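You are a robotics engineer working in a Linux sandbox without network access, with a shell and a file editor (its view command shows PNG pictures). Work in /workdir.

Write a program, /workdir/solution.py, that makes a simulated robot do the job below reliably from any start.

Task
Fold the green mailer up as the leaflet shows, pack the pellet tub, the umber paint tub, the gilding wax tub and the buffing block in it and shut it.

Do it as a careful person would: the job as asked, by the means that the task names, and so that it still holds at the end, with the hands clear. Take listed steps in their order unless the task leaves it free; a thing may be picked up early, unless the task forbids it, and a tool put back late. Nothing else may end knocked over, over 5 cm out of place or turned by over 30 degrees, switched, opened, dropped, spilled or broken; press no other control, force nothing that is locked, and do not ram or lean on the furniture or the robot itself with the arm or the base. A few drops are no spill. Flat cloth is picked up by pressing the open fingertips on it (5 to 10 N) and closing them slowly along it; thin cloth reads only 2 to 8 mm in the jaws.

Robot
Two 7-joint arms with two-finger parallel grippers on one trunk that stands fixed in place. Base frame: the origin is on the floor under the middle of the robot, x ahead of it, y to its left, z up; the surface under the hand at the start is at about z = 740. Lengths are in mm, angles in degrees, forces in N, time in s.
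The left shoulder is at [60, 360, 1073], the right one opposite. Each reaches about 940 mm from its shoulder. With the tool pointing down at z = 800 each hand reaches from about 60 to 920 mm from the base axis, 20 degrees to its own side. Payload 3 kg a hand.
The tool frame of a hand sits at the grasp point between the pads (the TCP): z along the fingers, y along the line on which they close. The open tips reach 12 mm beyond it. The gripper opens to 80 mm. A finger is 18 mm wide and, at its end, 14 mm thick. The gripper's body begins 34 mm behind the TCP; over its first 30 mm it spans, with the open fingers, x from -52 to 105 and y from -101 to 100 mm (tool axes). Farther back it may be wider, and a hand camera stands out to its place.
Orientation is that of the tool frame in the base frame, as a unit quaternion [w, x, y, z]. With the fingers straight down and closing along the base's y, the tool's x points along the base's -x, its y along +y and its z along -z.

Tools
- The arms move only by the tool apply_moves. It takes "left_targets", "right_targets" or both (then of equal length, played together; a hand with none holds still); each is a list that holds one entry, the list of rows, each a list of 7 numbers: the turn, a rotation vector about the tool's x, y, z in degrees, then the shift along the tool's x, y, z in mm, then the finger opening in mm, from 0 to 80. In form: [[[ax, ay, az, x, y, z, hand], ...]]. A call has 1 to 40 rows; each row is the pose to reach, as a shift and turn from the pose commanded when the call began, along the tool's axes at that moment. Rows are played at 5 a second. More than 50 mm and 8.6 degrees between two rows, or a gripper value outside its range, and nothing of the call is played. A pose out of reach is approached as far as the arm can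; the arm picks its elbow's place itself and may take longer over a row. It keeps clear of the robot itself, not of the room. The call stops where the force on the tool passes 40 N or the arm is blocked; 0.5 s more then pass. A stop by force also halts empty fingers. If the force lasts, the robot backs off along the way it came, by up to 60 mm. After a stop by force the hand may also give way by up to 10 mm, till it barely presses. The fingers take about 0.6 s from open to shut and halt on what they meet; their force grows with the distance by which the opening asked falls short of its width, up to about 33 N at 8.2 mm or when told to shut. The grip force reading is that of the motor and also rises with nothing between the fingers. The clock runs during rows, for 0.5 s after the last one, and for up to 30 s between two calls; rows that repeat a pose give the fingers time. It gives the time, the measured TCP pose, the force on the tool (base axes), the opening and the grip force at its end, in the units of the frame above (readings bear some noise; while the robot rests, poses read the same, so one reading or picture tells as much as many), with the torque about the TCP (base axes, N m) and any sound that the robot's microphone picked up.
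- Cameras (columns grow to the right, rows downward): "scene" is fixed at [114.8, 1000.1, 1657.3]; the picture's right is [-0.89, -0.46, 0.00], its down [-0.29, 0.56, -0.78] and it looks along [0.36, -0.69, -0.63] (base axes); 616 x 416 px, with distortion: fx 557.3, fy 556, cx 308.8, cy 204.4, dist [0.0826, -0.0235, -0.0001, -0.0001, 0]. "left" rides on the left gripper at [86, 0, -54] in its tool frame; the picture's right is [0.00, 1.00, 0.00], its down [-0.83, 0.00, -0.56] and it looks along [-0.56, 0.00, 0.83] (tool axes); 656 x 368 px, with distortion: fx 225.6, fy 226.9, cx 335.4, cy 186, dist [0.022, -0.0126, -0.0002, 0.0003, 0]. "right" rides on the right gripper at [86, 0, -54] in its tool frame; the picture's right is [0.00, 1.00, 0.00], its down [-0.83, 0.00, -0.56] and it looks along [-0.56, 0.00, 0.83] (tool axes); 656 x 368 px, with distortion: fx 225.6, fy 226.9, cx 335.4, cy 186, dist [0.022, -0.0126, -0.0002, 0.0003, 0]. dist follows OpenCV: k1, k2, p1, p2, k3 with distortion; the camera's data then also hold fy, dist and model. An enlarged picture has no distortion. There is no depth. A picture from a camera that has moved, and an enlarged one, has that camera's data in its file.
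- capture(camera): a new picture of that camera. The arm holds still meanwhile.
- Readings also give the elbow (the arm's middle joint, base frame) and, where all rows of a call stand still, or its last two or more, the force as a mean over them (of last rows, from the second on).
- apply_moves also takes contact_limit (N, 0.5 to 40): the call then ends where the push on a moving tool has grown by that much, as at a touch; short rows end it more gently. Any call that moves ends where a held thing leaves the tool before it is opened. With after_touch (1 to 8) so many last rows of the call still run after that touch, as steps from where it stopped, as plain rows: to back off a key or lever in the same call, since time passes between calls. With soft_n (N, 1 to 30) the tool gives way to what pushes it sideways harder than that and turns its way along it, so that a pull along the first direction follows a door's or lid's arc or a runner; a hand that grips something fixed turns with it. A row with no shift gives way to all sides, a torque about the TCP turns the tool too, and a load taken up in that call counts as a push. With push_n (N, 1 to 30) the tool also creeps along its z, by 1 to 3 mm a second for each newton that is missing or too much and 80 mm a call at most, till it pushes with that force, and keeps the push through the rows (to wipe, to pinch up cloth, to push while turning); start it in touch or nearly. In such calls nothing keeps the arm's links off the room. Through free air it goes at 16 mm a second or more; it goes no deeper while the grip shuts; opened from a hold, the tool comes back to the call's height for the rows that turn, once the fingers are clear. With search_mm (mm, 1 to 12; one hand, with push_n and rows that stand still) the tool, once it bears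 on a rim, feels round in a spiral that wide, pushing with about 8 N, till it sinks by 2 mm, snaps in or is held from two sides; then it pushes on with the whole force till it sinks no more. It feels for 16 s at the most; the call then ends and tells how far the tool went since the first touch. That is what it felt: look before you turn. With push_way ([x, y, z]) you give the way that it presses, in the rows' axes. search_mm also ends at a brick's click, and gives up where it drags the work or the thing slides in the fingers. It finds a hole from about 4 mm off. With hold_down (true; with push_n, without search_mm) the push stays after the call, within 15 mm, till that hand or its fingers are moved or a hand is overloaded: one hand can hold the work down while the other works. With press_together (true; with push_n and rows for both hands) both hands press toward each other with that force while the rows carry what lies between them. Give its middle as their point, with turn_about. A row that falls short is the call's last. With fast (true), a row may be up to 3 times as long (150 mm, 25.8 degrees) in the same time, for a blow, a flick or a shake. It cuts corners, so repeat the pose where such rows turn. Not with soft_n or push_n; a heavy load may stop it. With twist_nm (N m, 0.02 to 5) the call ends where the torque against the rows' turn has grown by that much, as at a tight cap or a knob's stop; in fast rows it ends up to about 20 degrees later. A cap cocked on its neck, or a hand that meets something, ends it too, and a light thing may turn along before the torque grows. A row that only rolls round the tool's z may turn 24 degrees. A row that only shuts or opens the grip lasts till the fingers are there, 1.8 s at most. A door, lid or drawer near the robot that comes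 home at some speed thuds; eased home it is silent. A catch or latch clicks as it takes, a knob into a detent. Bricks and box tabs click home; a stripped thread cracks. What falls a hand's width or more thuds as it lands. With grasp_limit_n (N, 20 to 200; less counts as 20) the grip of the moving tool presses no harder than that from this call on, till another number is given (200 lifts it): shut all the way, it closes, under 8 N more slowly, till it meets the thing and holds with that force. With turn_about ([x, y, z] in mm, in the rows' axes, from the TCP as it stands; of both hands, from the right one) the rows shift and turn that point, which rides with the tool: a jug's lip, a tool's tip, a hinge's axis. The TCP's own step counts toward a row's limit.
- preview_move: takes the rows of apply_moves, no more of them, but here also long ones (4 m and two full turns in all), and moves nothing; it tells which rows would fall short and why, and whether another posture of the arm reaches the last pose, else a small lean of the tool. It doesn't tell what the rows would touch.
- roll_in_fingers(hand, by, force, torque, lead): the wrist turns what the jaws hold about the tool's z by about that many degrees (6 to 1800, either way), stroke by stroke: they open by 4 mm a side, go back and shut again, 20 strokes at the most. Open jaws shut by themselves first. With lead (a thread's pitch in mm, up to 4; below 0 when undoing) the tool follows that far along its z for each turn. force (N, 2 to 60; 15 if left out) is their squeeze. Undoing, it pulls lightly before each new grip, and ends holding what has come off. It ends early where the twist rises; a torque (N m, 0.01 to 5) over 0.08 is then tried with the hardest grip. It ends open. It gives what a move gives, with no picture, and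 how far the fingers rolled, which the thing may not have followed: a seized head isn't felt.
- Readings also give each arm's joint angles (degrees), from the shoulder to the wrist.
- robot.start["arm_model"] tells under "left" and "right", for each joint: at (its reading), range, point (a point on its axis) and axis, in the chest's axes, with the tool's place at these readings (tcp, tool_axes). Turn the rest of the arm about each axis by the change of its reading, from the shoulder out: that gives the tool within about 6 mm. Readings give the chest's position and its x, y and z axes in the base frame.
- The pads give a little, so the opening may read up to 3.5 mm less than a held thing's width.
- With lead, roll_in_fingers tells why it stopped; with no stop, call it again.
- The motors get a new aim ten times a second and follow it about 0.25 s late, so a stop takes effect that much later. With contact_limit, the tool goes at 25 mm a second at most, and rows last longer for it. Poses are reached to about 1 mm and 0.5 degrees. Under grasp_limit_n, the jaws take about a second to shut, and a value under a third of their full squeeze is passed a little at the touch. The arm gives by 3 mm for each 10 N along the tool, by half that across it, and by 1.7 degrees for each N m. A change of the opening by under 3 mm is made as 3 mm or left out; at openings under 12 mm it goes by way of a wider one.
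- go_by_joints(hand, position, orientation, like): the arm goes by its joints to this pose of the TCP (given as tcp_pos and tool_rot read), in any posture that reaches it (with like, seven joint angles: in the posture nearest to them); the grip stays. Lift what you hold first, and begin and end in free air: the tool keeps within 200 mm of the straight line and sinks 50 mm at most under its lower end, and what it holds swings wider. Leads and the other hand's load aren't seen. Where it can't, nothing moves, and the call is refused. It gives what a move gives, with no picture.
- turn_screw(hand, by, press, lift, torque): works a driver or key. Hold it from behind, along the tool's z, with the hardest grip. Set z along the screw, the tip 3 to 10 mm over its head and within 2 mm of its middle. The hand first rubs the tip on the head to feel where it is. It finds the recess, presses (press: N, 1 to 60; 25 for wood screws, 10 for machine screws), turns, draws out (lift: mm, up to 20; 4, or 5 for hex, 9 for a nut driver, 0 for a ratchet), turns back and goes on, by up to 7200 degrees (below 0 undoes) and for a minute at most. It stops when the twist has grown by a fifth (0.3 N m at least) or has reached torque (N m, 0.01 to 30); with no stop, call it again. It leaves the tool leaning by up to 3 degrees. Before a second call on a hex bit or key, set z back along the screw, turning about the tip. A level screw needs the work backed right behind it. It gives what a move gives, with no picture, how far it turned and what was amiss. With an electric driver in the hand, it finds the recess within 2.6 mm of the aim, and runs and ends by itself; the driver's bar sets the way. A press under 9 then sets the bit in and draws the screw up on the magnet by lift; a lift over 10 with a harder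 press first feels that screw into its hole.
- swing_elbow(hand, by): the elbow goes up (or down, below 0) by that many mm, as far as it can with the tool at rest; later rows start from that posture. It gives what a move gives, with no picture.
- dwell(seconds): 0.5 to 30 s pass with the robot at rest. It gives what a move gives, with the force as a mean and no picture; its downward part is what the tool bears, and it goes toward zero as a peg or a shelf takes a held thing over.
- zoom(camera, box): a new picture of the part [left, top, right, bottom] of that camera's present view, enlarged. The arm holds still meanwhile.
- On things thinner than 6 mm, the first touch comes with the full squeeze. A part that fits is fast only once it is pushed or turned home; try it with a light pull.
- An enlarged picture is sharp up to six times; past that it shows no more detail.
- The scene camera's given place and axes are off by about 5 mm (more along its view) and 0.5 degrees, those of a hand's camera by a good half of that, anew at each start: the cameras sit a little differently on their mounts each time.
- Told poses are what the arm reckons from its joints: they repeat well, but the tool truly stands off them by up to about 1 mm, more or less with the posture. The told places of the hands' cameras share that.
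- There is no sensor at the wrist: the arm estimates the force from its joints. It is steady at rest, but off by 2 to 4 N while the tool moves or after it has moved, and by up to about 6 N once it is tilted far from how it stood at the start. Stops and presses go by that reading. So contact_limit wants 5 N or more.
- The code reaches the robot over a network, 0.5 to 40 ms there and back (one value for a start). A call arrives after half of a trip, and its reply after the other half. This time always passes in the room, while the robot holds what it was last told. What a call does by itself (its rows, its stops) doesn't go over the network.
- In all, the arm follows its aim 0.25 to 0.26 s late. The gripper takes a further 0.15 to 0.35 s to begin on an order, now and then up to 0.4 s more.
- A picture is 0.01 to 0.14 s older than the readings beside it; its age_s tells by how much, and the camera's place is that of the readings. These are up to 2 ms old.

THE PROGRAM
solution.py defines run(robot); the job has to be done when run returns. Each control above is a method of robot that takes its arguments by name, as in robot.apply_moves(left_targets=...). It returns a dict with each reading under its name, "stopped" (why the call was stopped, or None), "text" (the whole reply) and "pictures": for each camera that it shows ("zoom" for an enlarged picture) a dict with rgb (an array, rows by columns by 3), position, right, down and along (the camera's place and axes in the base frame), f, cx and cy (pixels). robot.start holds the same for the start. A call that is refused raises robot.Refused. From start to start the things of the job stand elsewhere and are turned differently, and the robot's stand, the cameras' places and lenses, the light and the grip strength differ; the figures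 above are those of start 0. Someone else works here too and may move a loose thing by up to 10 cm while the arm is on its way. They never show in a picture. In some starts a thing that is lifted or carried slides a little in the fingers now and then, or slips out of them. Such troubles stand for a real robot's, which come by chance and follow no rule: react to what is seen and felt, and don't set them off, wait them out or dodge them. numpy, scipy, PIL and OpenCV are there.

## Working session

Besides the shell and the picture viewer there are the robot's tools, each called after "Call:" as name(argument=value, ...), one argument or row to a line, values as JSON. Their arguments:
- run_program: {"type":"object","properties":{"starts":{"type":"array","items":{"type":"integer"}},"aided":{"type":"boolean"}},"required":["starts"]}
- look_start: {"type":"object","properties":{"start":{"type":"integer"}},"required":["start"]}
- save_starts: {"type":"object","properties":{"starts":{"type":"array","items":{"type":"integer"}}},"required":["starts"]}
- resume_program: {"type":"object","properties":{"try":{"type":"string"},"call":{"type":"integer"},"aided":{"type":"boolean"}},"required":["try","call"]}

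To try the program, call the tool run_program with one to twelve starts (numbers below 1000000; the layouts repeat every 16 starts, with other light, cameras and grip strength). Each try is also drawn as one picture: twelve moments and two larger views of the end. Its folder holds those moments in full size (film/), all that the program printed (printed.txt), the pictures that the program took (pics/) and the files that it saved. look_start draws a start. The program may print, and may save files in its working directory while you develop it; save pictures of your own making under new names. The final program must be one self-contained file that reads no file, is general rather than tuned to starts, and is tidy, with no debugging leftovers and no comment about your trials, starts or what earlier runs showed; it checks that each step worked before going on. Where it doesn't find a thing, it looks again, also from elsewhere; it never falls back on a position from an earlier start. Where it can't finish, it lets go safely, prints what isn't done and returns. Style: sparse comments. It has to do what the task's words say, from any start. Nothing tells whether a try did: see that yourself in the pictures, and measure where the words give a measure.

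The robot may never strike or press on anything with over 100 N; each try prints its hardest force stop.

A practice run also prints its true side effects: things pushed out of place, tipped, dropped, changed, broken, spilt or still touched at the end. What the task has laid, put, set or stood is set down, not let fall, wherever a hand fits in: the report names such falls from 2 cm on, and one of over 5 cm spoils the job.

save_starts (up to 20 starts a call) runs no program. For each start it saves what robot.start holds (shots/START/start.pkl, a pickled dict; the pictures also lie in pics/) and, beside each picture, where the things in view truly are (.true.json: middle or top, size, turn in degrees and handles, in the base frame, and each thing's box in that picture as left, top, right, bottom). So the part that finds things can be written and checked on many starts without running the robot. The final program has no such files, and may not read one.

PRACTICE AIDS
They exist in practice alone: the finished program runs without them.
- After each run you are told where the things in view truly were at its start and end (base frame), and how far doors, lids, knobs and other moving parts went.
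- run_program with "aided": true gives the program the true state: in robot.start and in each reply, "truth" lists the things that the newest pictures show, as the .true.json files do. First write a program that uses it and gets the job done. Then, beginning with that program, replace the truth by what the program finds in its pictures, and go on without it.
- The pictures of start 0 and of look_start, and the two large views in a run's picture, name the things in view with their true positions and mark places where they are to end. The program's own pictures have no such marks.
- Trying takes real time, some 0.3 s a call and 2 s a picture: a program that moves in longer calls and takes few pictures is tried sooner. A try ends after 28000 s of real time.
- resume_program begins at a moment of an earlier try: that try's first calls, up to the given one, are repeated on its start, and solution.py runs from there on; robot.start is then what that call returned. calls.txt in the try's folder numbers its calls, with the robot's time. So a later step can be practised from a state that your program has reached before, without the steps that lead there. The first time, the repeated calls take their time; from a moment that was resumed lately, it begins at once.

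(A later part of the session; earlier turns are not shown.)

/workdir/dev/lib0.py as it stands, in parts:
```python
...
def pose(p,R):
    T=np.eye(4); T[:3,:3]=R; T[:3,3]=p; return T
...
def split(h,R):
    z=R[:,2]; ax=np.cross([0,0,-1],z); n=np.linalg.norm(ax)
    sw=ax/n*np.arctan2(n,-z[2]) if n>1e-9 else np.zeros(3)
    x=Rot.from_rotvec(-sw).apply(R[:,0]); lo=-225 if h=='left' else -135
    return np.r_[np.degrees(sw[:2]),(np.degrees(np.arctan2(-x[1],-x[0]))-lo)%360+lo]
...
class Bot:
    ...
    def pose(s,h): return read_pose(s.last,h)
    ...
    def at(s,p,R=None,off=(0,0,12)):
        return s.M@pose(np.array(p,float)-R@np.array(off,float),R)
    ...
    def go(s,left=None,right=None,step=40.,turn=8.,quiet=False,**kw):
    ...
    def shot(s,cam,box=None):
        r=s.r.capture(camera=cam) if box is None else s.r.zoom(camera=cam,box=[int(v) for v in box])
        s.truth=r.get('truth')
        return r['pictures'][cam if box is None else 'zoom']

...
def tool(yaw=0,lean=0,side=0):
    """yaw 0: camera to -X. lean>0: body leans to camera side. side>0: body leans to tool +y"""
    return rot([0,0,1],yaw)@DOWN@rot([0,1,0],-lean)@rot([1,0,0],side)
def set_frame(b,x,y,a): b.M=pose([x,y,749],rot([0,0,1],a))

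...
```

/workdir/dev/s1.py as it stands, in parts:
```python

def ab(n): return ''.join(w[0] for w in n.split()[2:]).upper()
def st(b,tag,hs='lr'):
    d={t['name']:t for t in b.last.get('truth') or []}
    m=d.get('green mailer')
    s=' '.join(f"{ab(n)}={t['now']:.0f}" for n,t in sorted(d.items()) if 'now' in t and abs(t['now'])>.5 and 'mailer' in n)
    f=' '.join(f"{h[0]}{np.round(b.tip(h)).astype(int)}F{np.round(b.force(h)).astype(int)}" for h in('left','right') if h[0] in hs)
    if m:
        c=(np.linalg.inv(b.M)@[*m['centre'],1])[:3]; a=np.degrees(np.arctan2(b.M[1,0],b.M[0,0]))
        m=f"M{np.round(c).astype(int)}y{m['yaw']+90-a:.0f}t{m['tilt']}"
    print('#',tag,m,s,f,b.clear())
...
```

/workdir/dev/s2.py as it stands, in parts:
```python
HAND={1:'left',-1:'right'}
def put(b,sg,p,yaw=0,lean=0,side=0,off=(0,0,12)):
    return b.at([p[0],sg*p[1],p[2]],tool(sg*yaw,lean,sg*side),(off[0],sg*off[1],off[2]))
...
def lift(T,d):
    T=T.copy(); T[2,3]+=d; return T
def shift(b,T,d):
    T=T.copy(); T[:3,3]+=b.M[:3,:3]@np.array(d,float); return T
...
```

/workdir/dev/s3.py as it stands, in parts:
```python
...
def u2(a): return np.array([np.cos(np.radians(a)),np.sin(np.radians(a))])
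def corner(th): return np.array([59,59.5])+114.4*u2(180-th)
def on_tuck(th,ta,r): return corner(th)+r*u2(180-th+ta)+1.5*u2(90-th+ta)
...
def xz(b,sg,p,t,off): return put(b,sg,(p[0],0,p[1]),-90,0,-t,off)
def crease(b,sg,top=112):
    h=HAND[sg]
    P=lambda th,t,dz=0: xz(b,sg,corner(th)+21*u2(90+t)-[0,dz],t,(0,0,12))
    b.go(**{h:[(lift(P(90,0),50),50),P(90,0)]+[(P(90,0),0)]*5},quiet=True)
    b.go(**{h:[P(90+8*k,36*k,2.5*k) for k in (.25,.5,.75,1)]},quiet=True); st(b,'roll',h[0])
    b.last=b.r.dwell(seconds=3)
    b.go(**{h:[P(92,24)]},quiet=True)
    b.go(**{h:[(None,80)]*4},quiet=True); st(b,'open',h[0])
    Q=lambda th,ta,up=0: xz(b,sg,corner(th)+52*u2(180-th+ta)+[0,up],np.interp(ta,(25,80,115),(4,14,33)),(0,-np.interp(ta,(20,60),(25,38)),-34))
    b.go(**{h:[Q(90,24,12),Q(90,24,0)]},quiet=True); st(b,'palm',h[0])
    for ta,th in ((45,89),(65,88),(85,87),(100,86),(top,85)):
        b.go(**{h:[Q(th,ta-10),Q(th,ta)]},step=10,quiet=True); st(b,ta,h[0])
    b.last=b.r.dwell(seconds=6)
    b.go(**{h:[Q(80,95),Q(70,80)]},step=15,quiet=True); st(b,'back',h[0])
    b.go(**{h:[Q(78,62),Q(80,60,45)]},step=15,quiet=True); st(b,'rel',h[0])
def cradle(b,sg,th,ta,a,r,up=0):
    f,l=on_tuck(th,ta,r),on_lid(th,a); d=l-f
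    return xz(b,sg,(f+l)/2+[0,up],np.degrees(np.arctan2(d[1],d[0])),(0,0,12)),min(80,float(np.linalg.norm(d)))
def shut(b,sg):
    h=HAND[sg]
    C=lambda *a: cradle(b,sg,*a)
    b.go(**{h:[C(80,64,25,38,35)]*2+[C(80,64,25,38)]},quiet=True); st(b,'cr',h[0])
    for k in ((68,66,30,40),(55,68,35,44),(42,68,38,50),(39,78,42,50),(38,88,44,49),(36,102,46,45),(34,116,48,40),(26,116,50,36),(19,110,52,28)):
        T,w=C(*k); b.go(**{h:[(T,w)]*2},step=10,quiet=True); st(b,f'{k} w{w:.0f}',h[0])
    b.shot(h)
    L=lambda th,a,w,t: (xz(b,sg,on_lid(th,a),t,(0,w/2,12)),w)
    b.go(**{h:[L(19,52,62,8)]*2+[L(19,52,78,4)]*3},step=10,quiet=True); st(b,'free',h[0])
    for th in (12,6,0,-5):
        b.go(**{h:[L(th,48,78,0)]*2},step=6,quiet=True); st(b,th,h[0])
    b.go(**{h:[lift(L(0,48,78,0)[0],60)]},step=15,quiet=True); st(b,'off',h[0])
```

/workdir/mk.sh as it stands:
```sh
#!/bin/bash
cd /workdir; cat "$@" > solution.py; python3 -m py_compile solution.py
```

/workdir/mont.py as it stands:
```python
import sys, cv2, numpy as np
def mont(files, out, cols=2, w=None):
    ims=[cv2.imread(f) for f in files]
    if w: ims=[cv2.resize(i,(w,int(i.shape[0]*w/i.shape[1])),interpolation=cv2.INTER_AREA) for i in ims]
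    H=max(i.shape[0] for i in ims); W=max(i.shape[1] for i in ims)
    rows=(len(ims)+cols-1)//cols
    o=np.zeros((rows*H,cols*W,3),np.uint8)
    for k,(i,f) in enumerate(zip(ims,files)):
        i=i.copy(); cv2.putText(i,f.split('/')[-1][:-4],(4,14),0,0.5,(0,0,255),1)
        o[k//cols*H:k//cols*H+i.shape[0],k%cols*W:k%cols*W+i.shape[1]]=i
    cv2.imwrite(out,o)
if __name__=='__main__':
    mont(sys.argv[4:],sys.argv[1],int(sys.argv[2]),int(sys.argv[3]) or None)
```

Call:
resume_program(
  try="runs/044_start9",
  call=202,
  aided=true,
)

```text
start 9: the program ran to its end; ended at 519 s after 61 calls; force stops 0; side effects: kit box flap is still touched; picture: runs/045_start9/film.png
truly, at the start (base frame, mm): green mailer middle [548.0, 164.0, 750.0], turned -89.0 degrees; pellet tub middle [699.0, 447.0, 764.0], turned -168.0 degrees; green mailer inside top [552.0, 164.0, 752.0], turned -89.0 degrees; umber paint tub middle [690.0, -82.0, 762.0], turned 137.0 degrees; gilding wax tub middle [480.0, -99.0, 760.0], turned 167.0 degrees; buffing block middle [696.0, -161.0, 760.0], turned -86.0 degrees; green mailer left outer wall middle [545.0, 291.0, 750.0], turned to 0.0 degrees (shut 90.0, open 0.0); green mailer left front ear middle [458.0, 283.0, 750.0], turned to -0.0 degrees (shut 90.0, open 0.0); green mailer left wall top middle [544.0, 324.0, 750.0], turned to -0.0 degrees (shut 90.0, open 0.0); green mailer left inner wall middle [543.0, 355.0, 750.0], turned to -0.0 degrees (shut 90.0, open 0.0); green mailer front wall middle [460.0, 162.0, 750.0], turned to 0.0 degrees (shut 90.0, open 0.0); green mailer left back ear middle [632.0, 287.0, 750.0], turned to 0.0 degrees (shut 90.0, open 0.0); green mailer right inner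 wall middle [552.0, -28.0, 750.0], turned to -0.0 degrees (shut 90.0, open 0.0); green mailer back wall middle [636.0, 166.0, 750.0], turned to -0.0 degrees (shut 90.0, open 0.0); packing board middle [639.0, 166.0, 744.0], turned -89.0 degrees; green mailer right wall top middle [551.0, 4.0, 750.0], turned to -0.0 degrees (shut 90.0, open 0.0)
truly, at the end (base frame, mm): green mailer middle [529.0, 157.0, 750.0], turned -90.0 degrees; green mailer inside top [533.0, 157.0, 752.0], turned -90.0 degrees; gilding wax tub middle [514.0, 195.0, 763.0], turned 55.0 degrees; buffing block middle [551.0, 114.0, 763.0], turned 0.0 degrees; green mailer tuck flap middle [466.0, 157.0, 878.0], turned to 13.9 degrees (shut 90.0, open 0.0); green mailer lid middle [539.0, 157.0, 839.0], turned to 56.7 degrees (shut 90.0, open 0.0); green mailer front wall middle [471.0, 157.0, 779.0], turned to 90.1 degrees (shut 90.0, open 0.0); green mailer left lid wing middle [527.0, 242.0, 822.0], turned to 95.0 degrees (shut 90.0, open 0.0); green mailer right lid wing middle [526.0, 72.0, 822.0], turned to 95.5 degrees (shut 90.0, open 0.0); green mailer left wall top middle [530.0, 252.0, 809.0], turned to 82.6 degrees (shut 90.0, open 0.0); green mailer right wall top middle [529.0, 61.0, 809.0], turned to 81.7 degrees (shut 90.0, open 0.0); green mailer left front ear middle [497.0, 252.0, 778.0], turned to 89.5 degrees (shut 90.0, open 0.0); green mailer left inner wall middle [530.0, 248.0, 781.0], turned to 96.6 degrees (shut 90.0, open 0.0); green mailer right inner wall middle [529.0, 65.0, 781.0], turned to 97.6 degrees (shut 90.0, open 0.0); green mailer left outer wall middle [530.0, 255.0, 780.0], turned to 89.6 degrees (shut 90.0, open 0.0); green mailer right outer wall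 middle [529.0, 58.0, 780.0], turned to 89.6 degrees (shut 90.0, open 0.0)
truly, parts that move: green mailer left outer wall turns from 90 (shut) to 0 (open) degrees: 0 at the start, 0 to 89.7 on the way, 89.6 at the end; green mailer left front ear turns from 90 (shut) to 0 (open) degrees: -0 at the start, -0 to 89.5 on the way, 89.5 at the end; green mailer left wall top turns from 90 (shut) to 0 (open) degrees: -0 at the start, -0 to 82.6 on the way, 82.6 at the end; green mailer left inner wall turns from 90 (shut) to 0 (open) degrees: -0 at the start, -0 to 103.3 on the way, 96.6 at the end; green mailer front wall turns from 90 (shut) to 0 (open) degrees: 0 at the start, 0 to 90.1 on the way, 90.1 at the end; green mailer left back ear turns from 90 (shut) to 0 (open) degrees: 0 at the start, 0 to 0 on the way, 0 at the end; green mailer right inner wall turns from 90 (shut) to 0 (open) degrees: -0 at the start, -0 to 97.6 on the way, 97.6 at the end; green mailer back wall turns from 90 (shut) to 0 (open) degrees: -0 at the start, -0 to 91.3 on the way, 90.6 at the end
98 RLW=96 RWT=82 TF=42 l[ 54   1 138]F[-3  0  8] 157/153
# 112 M[43 -1 39]y0t40 FW=90 LIW=97 LLW=95 LOW=90 LWT=83 L=58 RIW=98 RLW=96 RWT=82 TF=45 l[ 58   1 133]F[-4  0  6] 162/150
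# back M[59  0  1]y3t0 BW=90 FW=90 LIW=97 LLW=95 LWT=83 L=43 RIW=98 RLW=96 RWT=82 TF=24 l[ 15   2 123]F[-2  0  2] 152/153
# rel M[59  0  1]y3t0 BW=90 FW=90 LIW=97 LLW=95 LWT=83 L=36 RIW=98 RLW=96 RWT=82 TF=23 l[ 35   1 197]F[ 0  1 -1] 136/161
# cr M[59  0  1]y3t0 BW=90 FW=90 LIW=97 LLW=95 LWT=83 L=40 RIW=98 RLW=96 RWT=82 TF=22 l[ 23   1 166]F[2 0 0] 164/192
# (68, 66, 30, 40) w61 M[57 -1  1]y2t0 BW=91 FW=90 LIW=97 LLW=95 LWT=83 L=47 RIW=98 RLW=96 RWT=82 TF=22 l[  3   0 154]F[1 0 0] 146/176
# (55, 68, 35, 44) w67 M[54 -1  1]y1t0 FW=90 LIW=97 LLW=95 LOW=90 LWT=83 L=54 RIW=98 RLW=96 RWT=82 TF=22 l[-18   1 136]F[0 0 1] 144/165
# (42, 68, 38, 50) w75 M[49 -3  1]y0t0 FW=90 LIW=97 LLW=95 LOW=90 LWT=83 L=62 RIW=98 RLW=96 RWT=82 TF=22 l[-34   1 114]F[1 1 3] 146/157
# (39, 78, 42, 50) w74 M[49 -3  1]y0t0 FW=90 LIW=97 LLW=95 LOW=90 LWT=83 L=64 RIW=98 RLW=96 RWT=82 TF=22 l[-33   0 104]F[1 0 3] 150/152
# (38, 88, 44, 49) w69 M[47 -3  1]y0t0 FW=90 LIW=97 LLW=95 LOW=90 LWT=83 L=65 RIW=98 RLW=96 RWT=82 TF=22 l[-30   0  99]F[2 2 3] 154/148
# (36, 102, 46, 45) w60 M[43 -3  1]y-1t0 FW=90 LIW=97 LLW=95 LOW=90 LWT=83 L=66 RIW=98 RLW=96 RWT=82 TF=22 l[-24   0  94]F[-1  1  3] 161/148
# (34, 116, 48, 40) w50 M[47 -2  1]y0t0 FW=90 LIW=97 LLW=95 LOW=90 LWT=83 L=68 RIW=98 RLW=96 RWT=82 TF=16 l[-19   1  92]F[-1  0  3] 164/149
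# (26, 116, 50, 36) w50 M[47 -2  1]y0t0 FW=90 LIW=97 LLW=95 LOW=90 LWT=83 L=73 RIW=98 RLW=96 RWT=82 TF=14 l[-21   0  82]F[-1 -1  5] 171/148
# (19, 110, 52, 28) w52 M[46 -2  1]y0t0 FW=90 LIW=97 LLW=95 LOW=90 LWT=83 L=76 RIW=98 RLW=96 RWT=82 TF=7 l[-25   0  76]F[1 1 4] 171/150
# free M[38 -4  1]y-2t0 FW=90 LFE=90 LIW=97 LLW=95 LWT=83 L=76 RIW=98 RLW=96 RWT=82 TF=14 l[-39   0  79]F[1 0 2] 163/153
# 12 M[33 -4  1]y-1t0 FW=90 LFE=90 LIW=97 LLW=95 LWT=83 L=80 RIW=98 RLW=96 RWT=82 TF=14 l[-45   0  75]F[1 0 2] 163/155
# 6 M[33 -4  1]y-1t0 FW=90 LFE=90 LIW=97 LLW=95 LWT=83 L=84 RIW=98 RLW=96 RWT=82 TF=14 l[-45   1  69]F[0 0 4] 167/157
# 0 M[33 -4  1]y-1t0 FW=90 LFE=90 LIW=97 LLW=95 LWT=83 L=88 RIW=98 RLW=96 RWT=82 TF=14 l[-46   0  62]F[-1  0  6] 171/157
# -5 M[33 -4  1]y-1t0 FW=90 LFE=90 LIW=97 LLW=95 LWT=83 L=88 RIW=98 RLW=96 RWT=82 TF=13 l[-45   0  61]F[-5  1 17] 172/157
# off M[32 -3  1]y-1t0 FW=90 LFE=90 LIW=97 LLW=95 LWT=83 L=57 RIW=98 RLW=96 RWT=82 TF=14 l[-46   1 122]F[ 0 -1  0] 141/152
```

```bash
cd /workdir; sed -n 1,26p runs/045_start9/printed.txt | sed -E 's/ (BW|FW|LIW|LOW|LWT|RIW|RWT|ROW|RBE|LBE|LFE|RFE)=[0-9]+//g'; sed -n '203,250p' runs/045_start9/calls.txt | tr '\n' ';'
```

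```text
# tuck M[-1  0  1]y0t0 LLW=1 L=1 l[ 59  50 201]F[0 0 0] r[ -42 -231  201]F[ 1 -1 -1] 166/206
# 45 M[-2  3  1]y-3t0 LLW=1 L=1 TF=-1 l[ 58  50 201]F[-2  1 -1] r[  61 -167  131]F[ 2 -2  1] 113/161
# 90 M[-3  2  2]y-2t0 LLW=1 l[ 59  50 201]F[-1  2 -1] r[  23 -147  131]F[ 1 -3  1] 87/137
# 125 M[-3  1  2]y0t0 LLW=1 L=-1 TF=1 l[ 59  50 201]F[ 0  2 -1] r[  23 -123  130]F[-1 -3  1] 70/112
# 145 M[-2  1  2]y0t0 LLW=1 L=-1 TF=1 l[ 59  50 201]F[0 3 0] r[  30 -111  129]F[-2 -3  0] 58/98
# 160 M[-2  0  2]y0t0 LLW=1 L=-1 TF=1 l[ 59  50 201]F[0 2 0] r[  37 -103  129]F[-1 -3 -2] 48/89
# rel M[0 0 2]y0t0 LLW=1 l[ 59  50 201]F[0 1 0] r[  13 -205  150]F[-1  1 -2] 141/199
# tuck M[ 0 -1  1]y0t0 LLW=1 TF=1 l[-41 230 230]F[ 0 -1  0] r[ 60 -50 201]F[0 0 0] 167/171
# 45 M[-1 -3  1]y2t0 LLW=42 RLW=96 TF=-1 l[ 59 167 131]F[2 4 4] r[ 59 -51 201]F[-2 -2  0] 114/160
# 90 M[-1 -3  2]y2t0 LLW=88 RLW=96 TF=-1 l[ 22 147 131]F[2 5 3] r[ 59 -51 201]F[-2 -2  0] 88/138
# 125 M[-2 -2  2]y1t0 LLW=126 L=-1 RLW=96 l[ 23 123 130]F[0 5 3] r[ 60 -51 201]F[-1 -2  0] 71/115
# 145 M[-2 -2  2]y1t0 LLW=147 L=-1 RLW=96 TF=1 l[ 29 111 130]F[0 5 2] r[ 60 -51 201]F[-1 -3  1] 58/103
# 160 M[-2 -2  2]y0t0 LLW=161 L=-1 RLW=96 TF=1 l[ 36 104 130]F[-1  4  1] r[ 60 -51 201]F[ 0 -2  2] 49/94
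# rel M[ 0 -1  2]y0t0 LLW=95 RLW=96 l[ 12 205 151]F[ 1 -1  0] r[ 60 -50 201]F[0 0 0] 143/197
# roll M[43 -1  1]y0t0 LLW=95 L=13 RLW=96 TF=21 l[ 60   0 188]F[-1 -2  2] 140/145
# open M[28  0  1]y0t0 LLW=95 L=1 RLW=96 TF=8 l[ 54   1 193]F[0 0 1] 139/157
# palm M[28  0  1]y0t0 LLW=95 L=1 RLW=96 TF=8 l[ 67   1 178]F[0 2 1] 139/169
# 45 M[28  0  1]y0t0 LLW=95 L=3 RLW=96 TF=13 l[ 59   1 176]F[ 1  4 12] 138/163
# 65 M[28  0  6]y0t4 LLW=95 L=4 RLW=96 TF=46 l[ 54   1 163]F[-1  2 13] 142/160
# 85 M[33 -1 23]y0t22 LLW=95 L=32 RLW=96 TF=42 l[ 51   0 153]F[-2  0 14] 148/158
# 100 M[41 -1 36]y0t36 LLW=95 L=53 RLW=96 TF=42 l[ 54   1 138]F[-3  0  8] 157/153
# 112 M[43 -1 39]y0t40 LLW=95 L=58 RLW=96 TF=45 l[ 58   1 133]F[-4  0  6] 162/150
# back M[59  0  1]y3t0 LLW=95 L=43 RLW=96 TF=24 l[ 15   2 123]F[-2  0  2] 152/153
# rel M[59  0  1]y3t0 LLW=95 L=36 RLW=96 TF=23 l[ 35   1 197]F[ 0  1 -1] 136/161
# cr M[59  0  1]y3t0 LLW=95 L=40 RLW=96 TF=22 l[ 23   1 166]F[2 0 0] 164/192
# (68, 66, 30, 40) w61 M[57 -1  1]y2t0 LLW=95 L=47 RLW=96 TF=22 l[  3   0 154]F[1 0 0] 146/176
203 408.9 s apply_moves;204 413.9 s apply_moves;205 413.9 s capture;206 416.6 s apply_moves;207 418.4 s apply_moves;208 419.7 s apply_moves;209 420.8 s apply_moves;210 421.9 s apply_moves;211 423.1 s apply_moves;212 429.6 s dwell;213 431.4 s apply_moves;214 433.8 s apply_moves;215 436.7 s apply_moves;216 439.6 s apply_moves;217 444.5 s apply_moves;218 444.6 s capture;219 448.0 s apply_moves;220 449.9 s apply_moves;221 451.2 s apply_moves;222 452.3 s apply_moves;223 453.4 s apply_moves;224 454.6 s apply_moves;225 461.1 s dwell;226 462.8 s apply_moves;227 465.4 s apply_moves;228 468.0 s apply_moves;229 468.0 s capture;230 468.1 s capture;231 472.8 s apply_moves;232 475.1 s apply_moves;233 478.6 s dwell;234 479.7 s apply_moves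;235 481.9 s apply_moves;236 483.2 s apply_moves;237 484.1 s apply_moves;238 485.0 s apply_moves;239 486.1 s apply_moves;240 487.0 s apply_moves;241 487.9 s apply_moves;242 494.4 s dwell;243 495.9 s apply_moves;244 497.6 s apply_moves;245 500.1 s apply_moves;246 502.2 s apply_moves;247 503.5 s apply_moves;248 504.8 s apply_moves;249 505.8 s apply_moves;250 506.7 s apply_moves;
```

View /workdir/runs/045_start9/film.png

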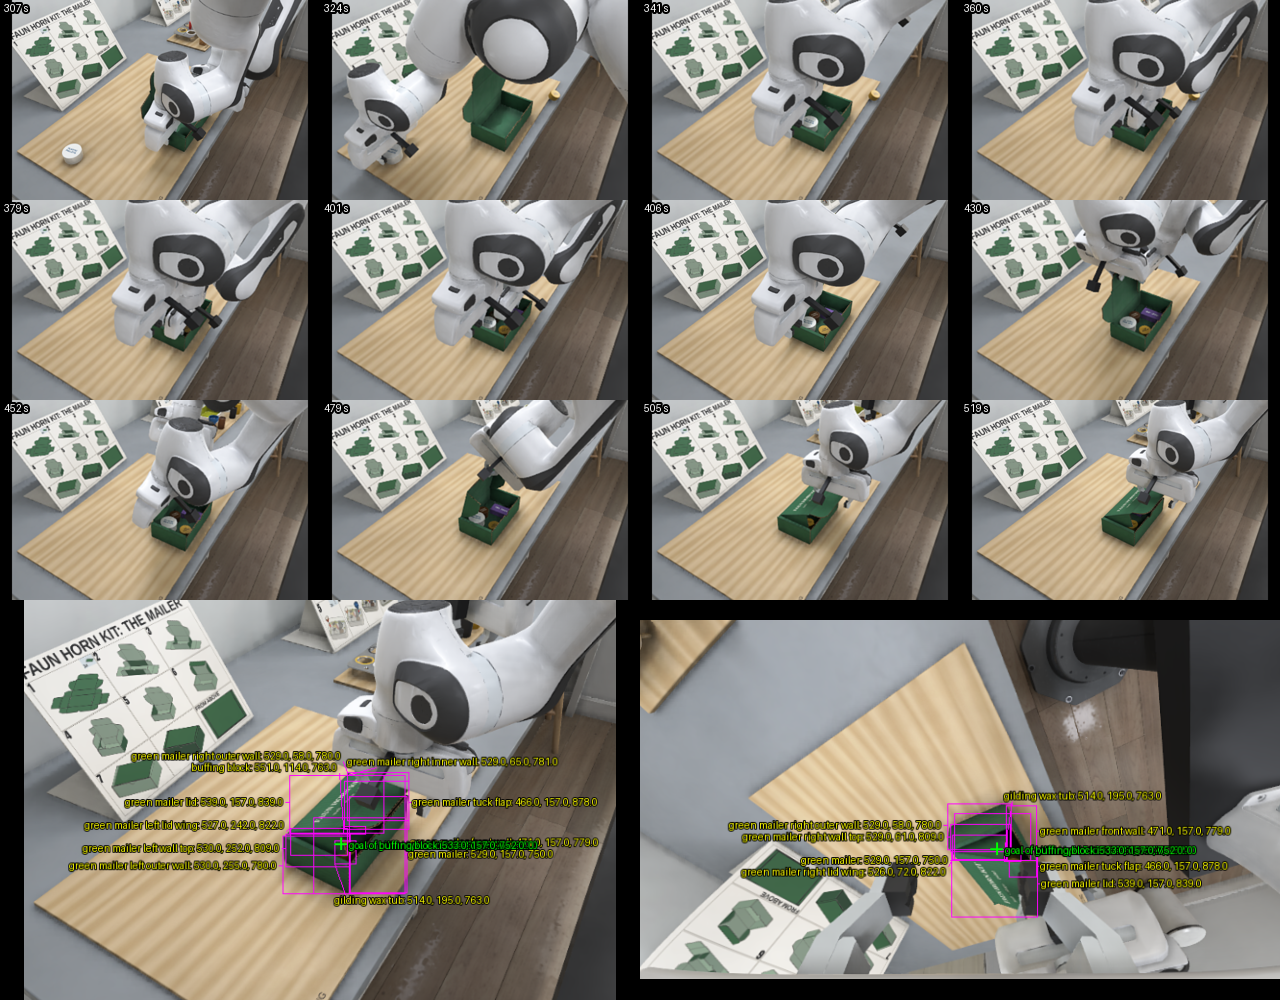

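```bash
cd /workdir
python3 - <<'E'
s=open('dev/s3.py').read()
s=s.replace("""def crease(b,sg,top=112):
    h=HAND[sg]
""","""def crease(b,sg,top=112):
    h,o=HAND[sg],HAND[-sg]
    H=put(b,-sg,(-35,94.5,38),0,38)
    b.go(**{o:[(shift(b,H,(-40,0,70)),36),shift(b,H,(-20,0,35)),H]+[(H,0)]*5},grasp_limit_n=200,quiet=True); st(b,'hold')
""")
s=s.replace("""    b.go(**{h:[Q(80,95),Q(70,80)]},step=15,quiet=True); st(b,'back',h[0])
    b.go(**{h:[Q(78,62),Q(80,60,45)]},step=15,quiet=True); st(b,'rel',h[0])
""","""    b.go(**{h:[Q(85,95),Q(85,80),Q(87,62),Q(88,60,45)]},step=15,quiet=True); st(b,'rel',h[0])
    b.go(**{o:[(H,36)]*3},quiet=True)
    b.go(**{o:[shift(b,H,(-25,0,40)),put(b,-sg,(-60,260,150))]},quiet=True); st(b,'clear',h[0])
""")
s=s.replace("C(80,64,25,38,35)]*2+[C(80,64,25,38)]","C(86,66,18,36,35)]*2+[C(86,66,18,36)]")
s=s.replace("((68,66,30,40),(55,68,35,44),(42,68,38,50),(39,78,42,50),(38,88,44,49),(36,102,46,45),(34,116,48,40),(26,116,50,36),(19,110,52,28))","((75,68,22,38),(65,68,30,40),(55,68,38,44),(42,68,46,50),(39,78,53,50),(38,88,60,49),(36,102,64,45),(34,116,66,40),(26,116,66,36),(19,110,66,28))")
s=s.replace("L(19,52,62,8)]*2+[L(19,52,78,4)]*3","L(19,66,72,6)]*2+[L(19,62,80,4)]*3").replace("L(th,48,78,0)","L(th,55,80,0)").replace("L(0,48,78,0)[0],60","L(0,55,80,0)[0],80")
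open('dev/s3.py','w').write(s)
s=open('dev/s1.py').read()
s=s.replace("and 'mailer' in n)","and 'mailer' in n and ab(n) not in HIDE)").replace("def ab(n)","HIDE=()\ndef ab(n)")
open('dev/s1.py','w').write(s)
E
cat > dev/e8.py <<'E'

HIDE='LIW LOW LWT RIW RWT ROW RBE LBE LFE RFE'.split()
def run(robot):
    b=Bot(robot); set_frame(b,497,158.5,1)
    crease(b,1)
    shut(b,1)
    b.shot('right'); b.shot('left')
E
./mk.sh dev/lib0.py dev/s1.py dev/s2.py dev/s3.py dev/e8.py
```

```text
(no output)
```

Call:
resume_program(
  try="runs/045_start9",
  call=230,
  aided=true,
)

```text
start 9: the program ran to its end; ended at 530 s after 36 calls; force stops 4, the hardest at 49 N; side effects: none; picture: runs/046_start9/film.png
truly, at the start (base frame, mm): green mailer middle [548.0, 164.0, 750.0], turned -89.0 degrees; pellet tub middle [699.0, 447.0, 764.0], turned -168.0 degrees; green mailer inside top [552.0, 164.0, 752.0], turned -89.0 degrees; umber paint tub middle [690.0, -82.0, 762.0], turned 137.0 degrees; gilding wax tub middle [480.0, -99.0, 760.0], turned 167.0 degrees; buffing block middle [696.0, -161.0, 760.0], turned -86.0 degrees; green mailer left outer wall middle [545.0, 291.0, 750.0], turned to 0.0 degrees (shut 90.0, open 0.0); green mailer left front ear middle [458.0, 283.0, 750.0], turned to -0.0 degrees (shut 90.0, open 0.0); green mailer left wall top middle [544.0, 324.0, 750.0], turned to -0.0 degrees (shut 90.0, open 0.0); green mailer left inner wall middle [543.0, 355.0, 750.0], turned to -0.0 degrees (shut 90.0, open 0.0); green mailer front wall middle [460.0, 162.0, 750.0], turned to 0.0 degrees (shut 90.0, open 0.0); green mailer left back ear middle [632.0, 287.0, 750.0], turned to 0.0 degrees (shut 90.0, open 0.0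); green mailer right inner wall middle [552.0, -28.0, 750.0], turned to -0.0 degrees (shut 90.0, open 0.0); green mailer back wall middle [636.0, 166.0, 750.0], turned to -0.0 degrees (shut 90.0, open 0.0); packing board middle [639.0, 166.0, 744.0], turned -89.0 degrees; green mailer right wall top middle [551.0, 4.0, 750.0], turned to -0.0 degrees (shut 90.0, open 0.0)
truly, at the end (base frame, mm): green mailer middle [479.0, 155.0, 750.0], turned -89.0 degrees; pellet tub middle [508.0, 198.0, 767.0], turned -169.0 degrees; green mailer inside top [483.0, 155.0, 752.0], turned -89.0 degrees; umber paint tub middle [515.0, 151.0, 765.0], turned 64.0 degrees; gilding wax tub middle [451.0, 191.0, 763.0], turned 56.0 degrees; buffing block middle [467.0, 111.0, 763.0], turned 1.0 degrees; green mailer tuck flap middle [452.0, 154.0, 904.0], turned to 62.8 degrees (shut 90.0, open 0.0); green mailer lid middle [507.0, 155.0, 858.0], turned to 30.1 degrees (shut 90.0, open 0.0); green mailer left lid wing middle [488.0, 240.0, 848.0], turned to 95.0 degrees (shut 90.0, open 0.0); green mailer right lid wing middle [489.0, 70.0, 848.0], turned to 95.5 degrees (shut 90.0, open 0.0); green mailer front wall middle [420.0, 154.0, 779.0], turned to 89.4 degrees (shut 90.0, open 0.0); green mailer left wall top middle [479.0, 250.0, 809.0], turned to 82.6 degrees (shut 90.0, open 0.0); green mailer right wall top middle [480.0, 59.0, 809.0], turned to 80.4 degrees (shut 90.0, open 0.0); green mailer back wall middle [538.0, 155.0, 780.0], turned to 91.3 degrees (shut 90.0, open 0.0); green mailer left inner wall middle [479.0, 246.0, 781.0], turned to 96.6 degrees (shut 90.0, open 0.0); green mailer right inner wall middle [480.0, 63.0, 781.0], turned to 98.8 degrees (shut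 90.0, open 0.0)
truly, parts that move: green mailer left outer wall turns from 90 (shut) to 0 (open) degrees: 0 at the start, 0 to 89.6 on the way, 89.6 at the end; green mailer left front ear turns from 90 (shut) to 0 (open) degrees: -0 at the start, -0 to -0 on the way, -0 at the end; green mailer left wall top turns from 90 (shut) to 0 (open) degrees: -0 at the start, -0 to 82.6 on the way, 82.6 at the end; green mailer left inner wall turns from 90 (shut) to 0 (open) degrees: -0 at the start, -0 to 96.6 on the way, 96.6 at the end; green mailer front wall turns from 90 (shut) to 0 (open) degrees: 0 at the start, 0 to 89.8 on the way, 89.4 at the end; green mailer left back ear turns from 90 (shut) to 0 (open) degrees: 0 at the start, 0 to 89.5 on the way, 89.5 at the end; green mailer right inner wall turns from 90 (shut) to 0 (open) degrees: -0 at the start, -0 to 100.1 on the way, 98.8 at the end; green mailer back wall turns from 90 (shut) to 0 (open) degrees: -0 at the start, -0 to 91.3 on the way, 91.3 at the end
94
# clear M[-6  1  1]y0t0 BW=89 LLW=95 L=-2 RLW=96 TF=60 l[ 55   0 205]F[-1  0  1] 112/148
  >> stopped in row 9 (left hand): the force on the tool passed its limit at 48 N (the readings are from after the stop); the commanded pose is now the measured one
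# cr M[-6  1  1]y0t0 BW=89 LLW=95 RLW=96 TF=66 l[ 41  -1 190]F[ 2 -2 -1] 153/194
# (75, 68, 22, 38) w52 M[-6  1  1]y0t0 BW=91 FW=89 LLW=95 L=9 RLW=96 TF=74 l[ 15   0 164]F[ 3 -1  3] 131/170
# (65, 68, 30, 40) w60 M[-9  1  1]y0t0 BW=91 FW=89 LLW=95 L=16 RLW=96 TF=81 l[ -2   0 151]F[2 0 4] 112/160
# (55, 68, 38, 44) w70 M[-12   1   1]y0t0 BW=91 FW=89 LLW=95 L=22 RLW=96 TF=86 l[-15   0 137]F[3 0 7] 95/144
# (42, 68, 46, 50) w80 M[-22   1   1]y-1t0 BW=91 FW=89 LLW=95 L=26 RLW=96 TF=69 l[-31   0 116]F[-2  2 14] 85/122
# (39, 78, 53, 50) w80 M[-13   0   1]y1t0 BW=91 FW=89 LLW=95 L=37 RLW=96 TF=69 l[-28   0 104]F[-3  0  9] 82/115
# (38, 88, 60, 49) w80 M[-6  0  1]y2t0 BW=91 FW=89 LLW=95 L=42 RLW=96 TF=67 l[-23   0  97]F[-3  0  8] 83/113
# (36, 102, 64, 45) w72 M[ 0 -1  2]y2t1 BW=90 FW=89 LLW=95 L=46 RLW=96 TF=69 l[-17   0  94]F[-6  4 15] 84/112
# (34, 116, 66, 40) w63 M[ 0 -1  9]y2t7 BW=90 FW=89 LLW=95 L=53 RLW=96 TF=69 l[-10  -1  93]F[-6  2 16] 84/113
# (26, 116, 66, 36) w62 M[ 1 -2  9]y2t7 BW=90 FW=89 LLW=95 L=58 RLW=96 TF=69 l[-12  -1  86]F[-3  3 19] 86/108
# (19, 110, 66, 28) w64 M[ 1 -2  8]y2t7 BW=90 FW=89 LLW=95 L=59 RLW=96 TF=68 l[-14  -2  85]F[-1  7 26] 88/109
# free M[ 0 -2  1]y2t0 BW=91 FW=89 LLW=95 L=51 RLW=96 TF=65 l[-23  -2  87]F[ 7  2 23] 87/109
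SHORT left 18.4 6.0
# 12 M[-6 -4  1]y2t0 BW=91 FW=89 LLW=95 L=49 RLW=96 TF=64 l[-29  -4  89]F[11  3 29] 85/109
  >> stopped in row 3 (left hand): the force on the tool passed its limit at 40 N (the readings are from after the stop); the commanded pose is now the measured one
# 6 M[-7 -3  1]y2t0 BW=91 FW=89 LLW=95 L=49 RLW=96 TF=65 l[-29  -4  88]F[-1 -1  2] 88/110
  >> stopped in row 5 (left hand): the force on the tool passed its limit at 44 N (the readings are from after the stop); the commanded pose is now the measured one
# 0 M[-8 -4  1]y1t0 BW=91 FW=89 LLW=95 L=49 RLW=96 TF=64 l[-28  -4  88]F[-1 -2  3] 87/110
  >> stopped in row 5 (left hand): the force on the tool passed its limit at 49 N (the readings are from after the stop); the commanded pose is now the measured one
# -5 M[-7 -4  1]y-1t0 BW=91 FW=89 LLW=95 L=50 RLW=96 TF=63 l[-27  -4  87]F[0 0 2] 88/109
# off M[-18  -3   1]y0t0 BW=91 FW=89 LLW=95 L=30 RLW=96 TF=63 l[-40   0 141]F[-1  1  0] 91/126
```

```bash
cd /workdir; sed -n 1,14p runs/046_start9/printed.txt; sed -n '231,270p' runs/046_start9/calls.txt | tr '\n' ';'; ls runs/046_start9/film runs/046_start9/pics; python3 mont.py pics/m.png 2 640 runs/046_start9/film/0[789]* runs/046_start9/film/10* $(ls runs/046_start9/pics/*.png | tail -3|head -2)
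```

```text
# hold M[-5  1  2]y0t0 BW=90 FW=89 LLW=95 RLW=96 l[-41 151 271]F[-2  0  0] r[-35 -94  39]F[1 1 0] 194/173
# roll M[-5  1  1]y0t0 BW=87 FW=89 LLW=95 L=-6 RLW=96 TF=44 l[ 62  -1 190]F[ 0 -1 11] 46/60
# open M[-6  1  2]y0t0 BW=89 FW=89 LLW=95 L=-1 RLW=96 TF=22 l[ 54   0 193]F[ 1 -1  0] 64/72
# palm M[-6  1  2]y0t0 BW=89 FW=89 LLW=95 L=-2 RLW=96 TF=23 l[ 67  -1 178]F[-1  1  3] 95/100
# 45 M[-6  1  2]y0t0 BW=89 FW=89 LLW=95 L=-3 RLW=96 TF=42 l[ 59   0 172]F[1 0 9] 79/88
# 65 M[-6  1  1]y0t0 BW=88 FW=89 LLW=95 L=-4 RLW=96 TF=67 l[ 53  -1 158]F[-1  0  8] 60/77
# 85 M[-5  1  1]y0t0 BW=88 FW=89 LLW=95 L=-4 RLW=96 TF=88 l[ 50   0 144]F[ 0 -1  8] 36/64
# 100 M[-5  1  2]y0t0 BW=88 FW=89 LLW=95 L=-4 RLW=96 TF=102 l[ 55   0 136]F[-1  0  7] 19/56
# 112 M[-5  1  2]y0t0 BW=88 FW=89 LLW=95 L=-3 RLW=96 TF=113 l[ 59   1 131]F[-3  0  4] 9/43
# rel M[-6  1  2]y0t0 BW=89 FW=89 LLW=95 L=-2 RLW=96 TF=60 l[ 54   0 205]F[-1  0 -1] 95/94
# clear M[-6  1  1]y0t0 BW=89 LLW=95 L=-2 RLW=96 TF=60 l[ 55   0 205]F[-1  0  1] 112/148
  >> stopped in row 9 (left hand): the force on the tool passed its limit at 48 N (the readings are from after the stop); the commanded pose is now the measured one
# cr M[-6  1  1]y0t0 BW=89 LLW=95 RLW=96 TF=66 l[ 41  -1 190]F[ 2 -2 -1] 153/194
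# (75, 68, 22, 38) w52 M[-6  1  1]y0t0 BW=91 FW=89 LLW=95 L=9 RLW=96 TF=74 l[ 15   0 164]F[ 3 -1  3] 131/170
231 473.6 s apply_moves;232 478.4 s apply_moves;233 480.5 s apply_moves;234 484.0 s dwell;235 485.0 s apply_moves;236 487.3 s apply_moves;237 488.6 s apply_moves;238 489.6 s apply_moves;239 490.7 s apply_moves;240 491.8 s apply_moves;241 492.7 s apply_moves;242 493.8 s apply_moves;243 500.3 s dwell;244 502.8 s apply_moves;245 504.3 s apply_moves;246 506.4 s apply_moves;247 509.0 s apply_moves;248 510.6 s apply_moves;249 511.9 s apply_moves;250 513.7 s apply_moves;251 515.0 s apply_moves;252 516.1 s apply_moves;253 517.1 s apply_moves;254 518.5 s apply_moves;255 519.4 s apply_moves;256 520.4 s apply_moves;257 521.3 s apply_moves;258 521.3 s capture;259 522.8 s apply_moves;260 524.0 s apply_moves;261 525.1 s apply_moves;262 526.5 s apply_moves;263 528.0 s apply_moves;264 530.0 s apply_moves;265 530.1 s capture;266 530.1 s capture;runs/046_start9/film:
00_406s.png
01_406s.png
02_430s.png
03_430s.png
04_452s.png
05_452s.png
06_478s.png
07_478s.png
08_504s.png
09_504s.png
10_530s.png
11_530s.png

runs/046_start9/pics:
289_left.json
289_left.png
319_left.json
319_left.png
326_right.json
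326_right.png
327_left.json
327_left.png
```

View /workdir/pics/m.png

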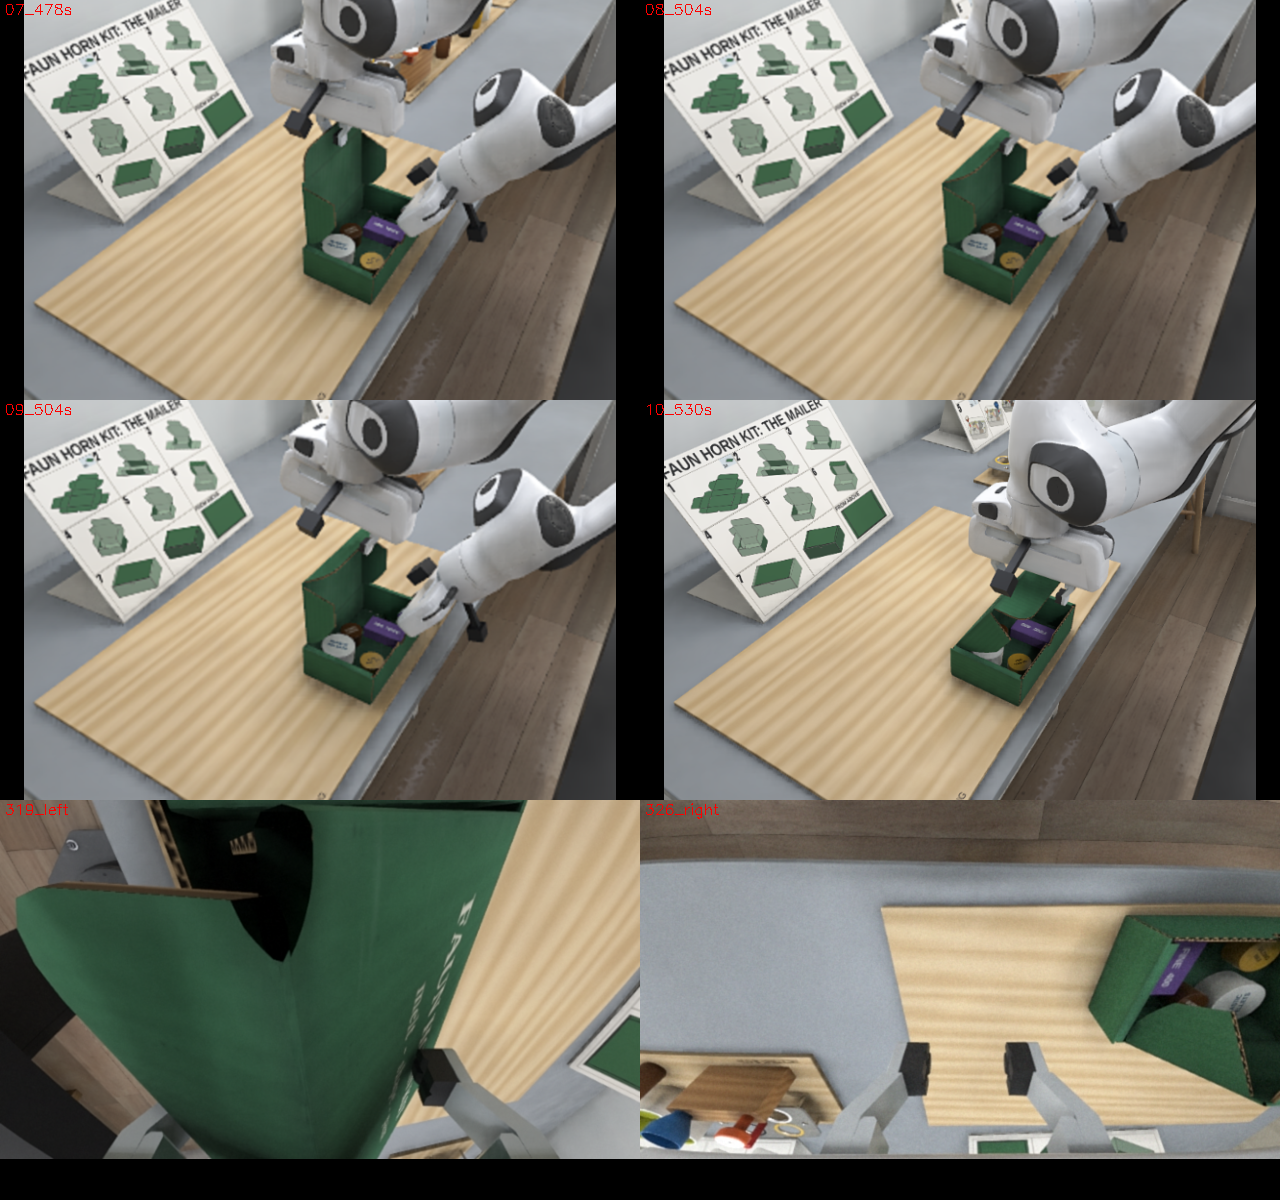

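```bash
cd /workdir
python3 - <<'E'
s=open('dev/s3.py').read()
i=s.index('def cradle')
s=s[:i]+'''def lower(b,H):
    R=tool(-180); P=lambda th,dz=0: b.at([corner(th)[0]-4,0,corner(th)[1]+np.interp(th,(50,60,90),(1.5,2,9))+dz],R)
    b.go(left=[(P(90,50),80),P(90,2)],quiet=True)
    b.go(left=[P(t) for t in (84,78,72)],step=15,quiet=True); st(b,72,'l')
    b.go(right=[(H,36)]*3,quiet=True)
    b.go(right=[shift(b,H,(-25,0,35)),b.at([-110,-230,130],tool(0,25))],quiet=True); st(b,'free','l')
    for ts in ((64,56,48),(40,32,24),(17,10)):
        b.go(left=[P(t) for t in ts],step=15,quiet=True); st(b,ts[-1],'l')
    b.last=b.r.dwell(seconds=3)
    b.go(left=[P(t) for t in (20,30,40,48)]+[P(50,15)],step=20,quiet=True); st(b,'up','l')
def block_pose(b,th,dx=0):
    R=tool(-180,-10); z=np.array([-np.sin(np.radians(10)),np.cos(np.radians(10))]); x=np.array([z[1],-z[0]])
    base=np.array([61+dx,61])+9*x-52*x; n=u2(90-th)
    s=(1.5-(base-[59,59.5])@n)/(z@n); p=base+s*z
    return b.at([p[0],0,p[1]],R,(-52,0,-46))
def shut(b):
    B=lambda th,dx=0: block_pose(b,th,dx)
    A=lambda p,lean=22: b.at([p[0],0,p[1]],tool(0,lean),(-9,0,12))
    b.go(left=[lift(B(45,12),60),B(45,8)],quiet=True)
    b.go(left=[B(40,3),B(34,1)],right=[(A((-130,120)),60),A((-95,95))],quiet=True); st(b,'back'); b.shot('right')
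    for ta,r in ((65,60),(80,60),(92,58),(103,55),(114,52)):
        b.go(right=[A(on_tuck(35,ta,r))]*2,step=8,quiet=True); st(b,ta)
    p=on_tuck(35,114,52)
    for th,z in ((28,72),(22,71),(16,71),(12,71)):
        b.go(left=[B(th,1)]*2,right=[A((p[0]-1,z))]*2,step=5,quiet=True); st(b,th)
    b.go(right=[A((-70,74)),A((-110,100))],step=10,quiet=True); st(b,'off'); b.shot('right')
    b.go(right=b.at([-110,-230,130],tool(0,25)),left=[lift(B(12,6),100)],quiet=True); st(b,'up')
    P=lambda z: b.at([-42,0,z],tool(-180))
    b.go(left=[P(120),P(95)],quiet=True)
    for z in (75,64,59,56):
        b.go(left=[P(z)]*2,step=6,quiet=True); st(b,z,'l')
    b.last=b.r.dwell(seconds=4)
    b.go(left=[P(70),P(160)],quiet=True); st(b,'done','l')
    b.last=b.r.dwell(seconds=5); st(b,'done','l')
'''
open('dev/s3.py','w').write(s)
E
cat > dev/e8.py <<'E'

HIDE='LIW LOW LWT RIW RWT ROW RBE LBE LFE RFE LLW RLW'.split()
def run(robot):
    b=Bot(robot); set_frame(b,491.5,159.5,1)
    lower(b,b.pose('right'))
    shut(b)
    b.shot('right'); b.shot('left')
E
./mk.sh dev/lib0.py dev/s1.py dev/s2.py dev/s3.py dev/e8.py
```

```text
(no output)
```

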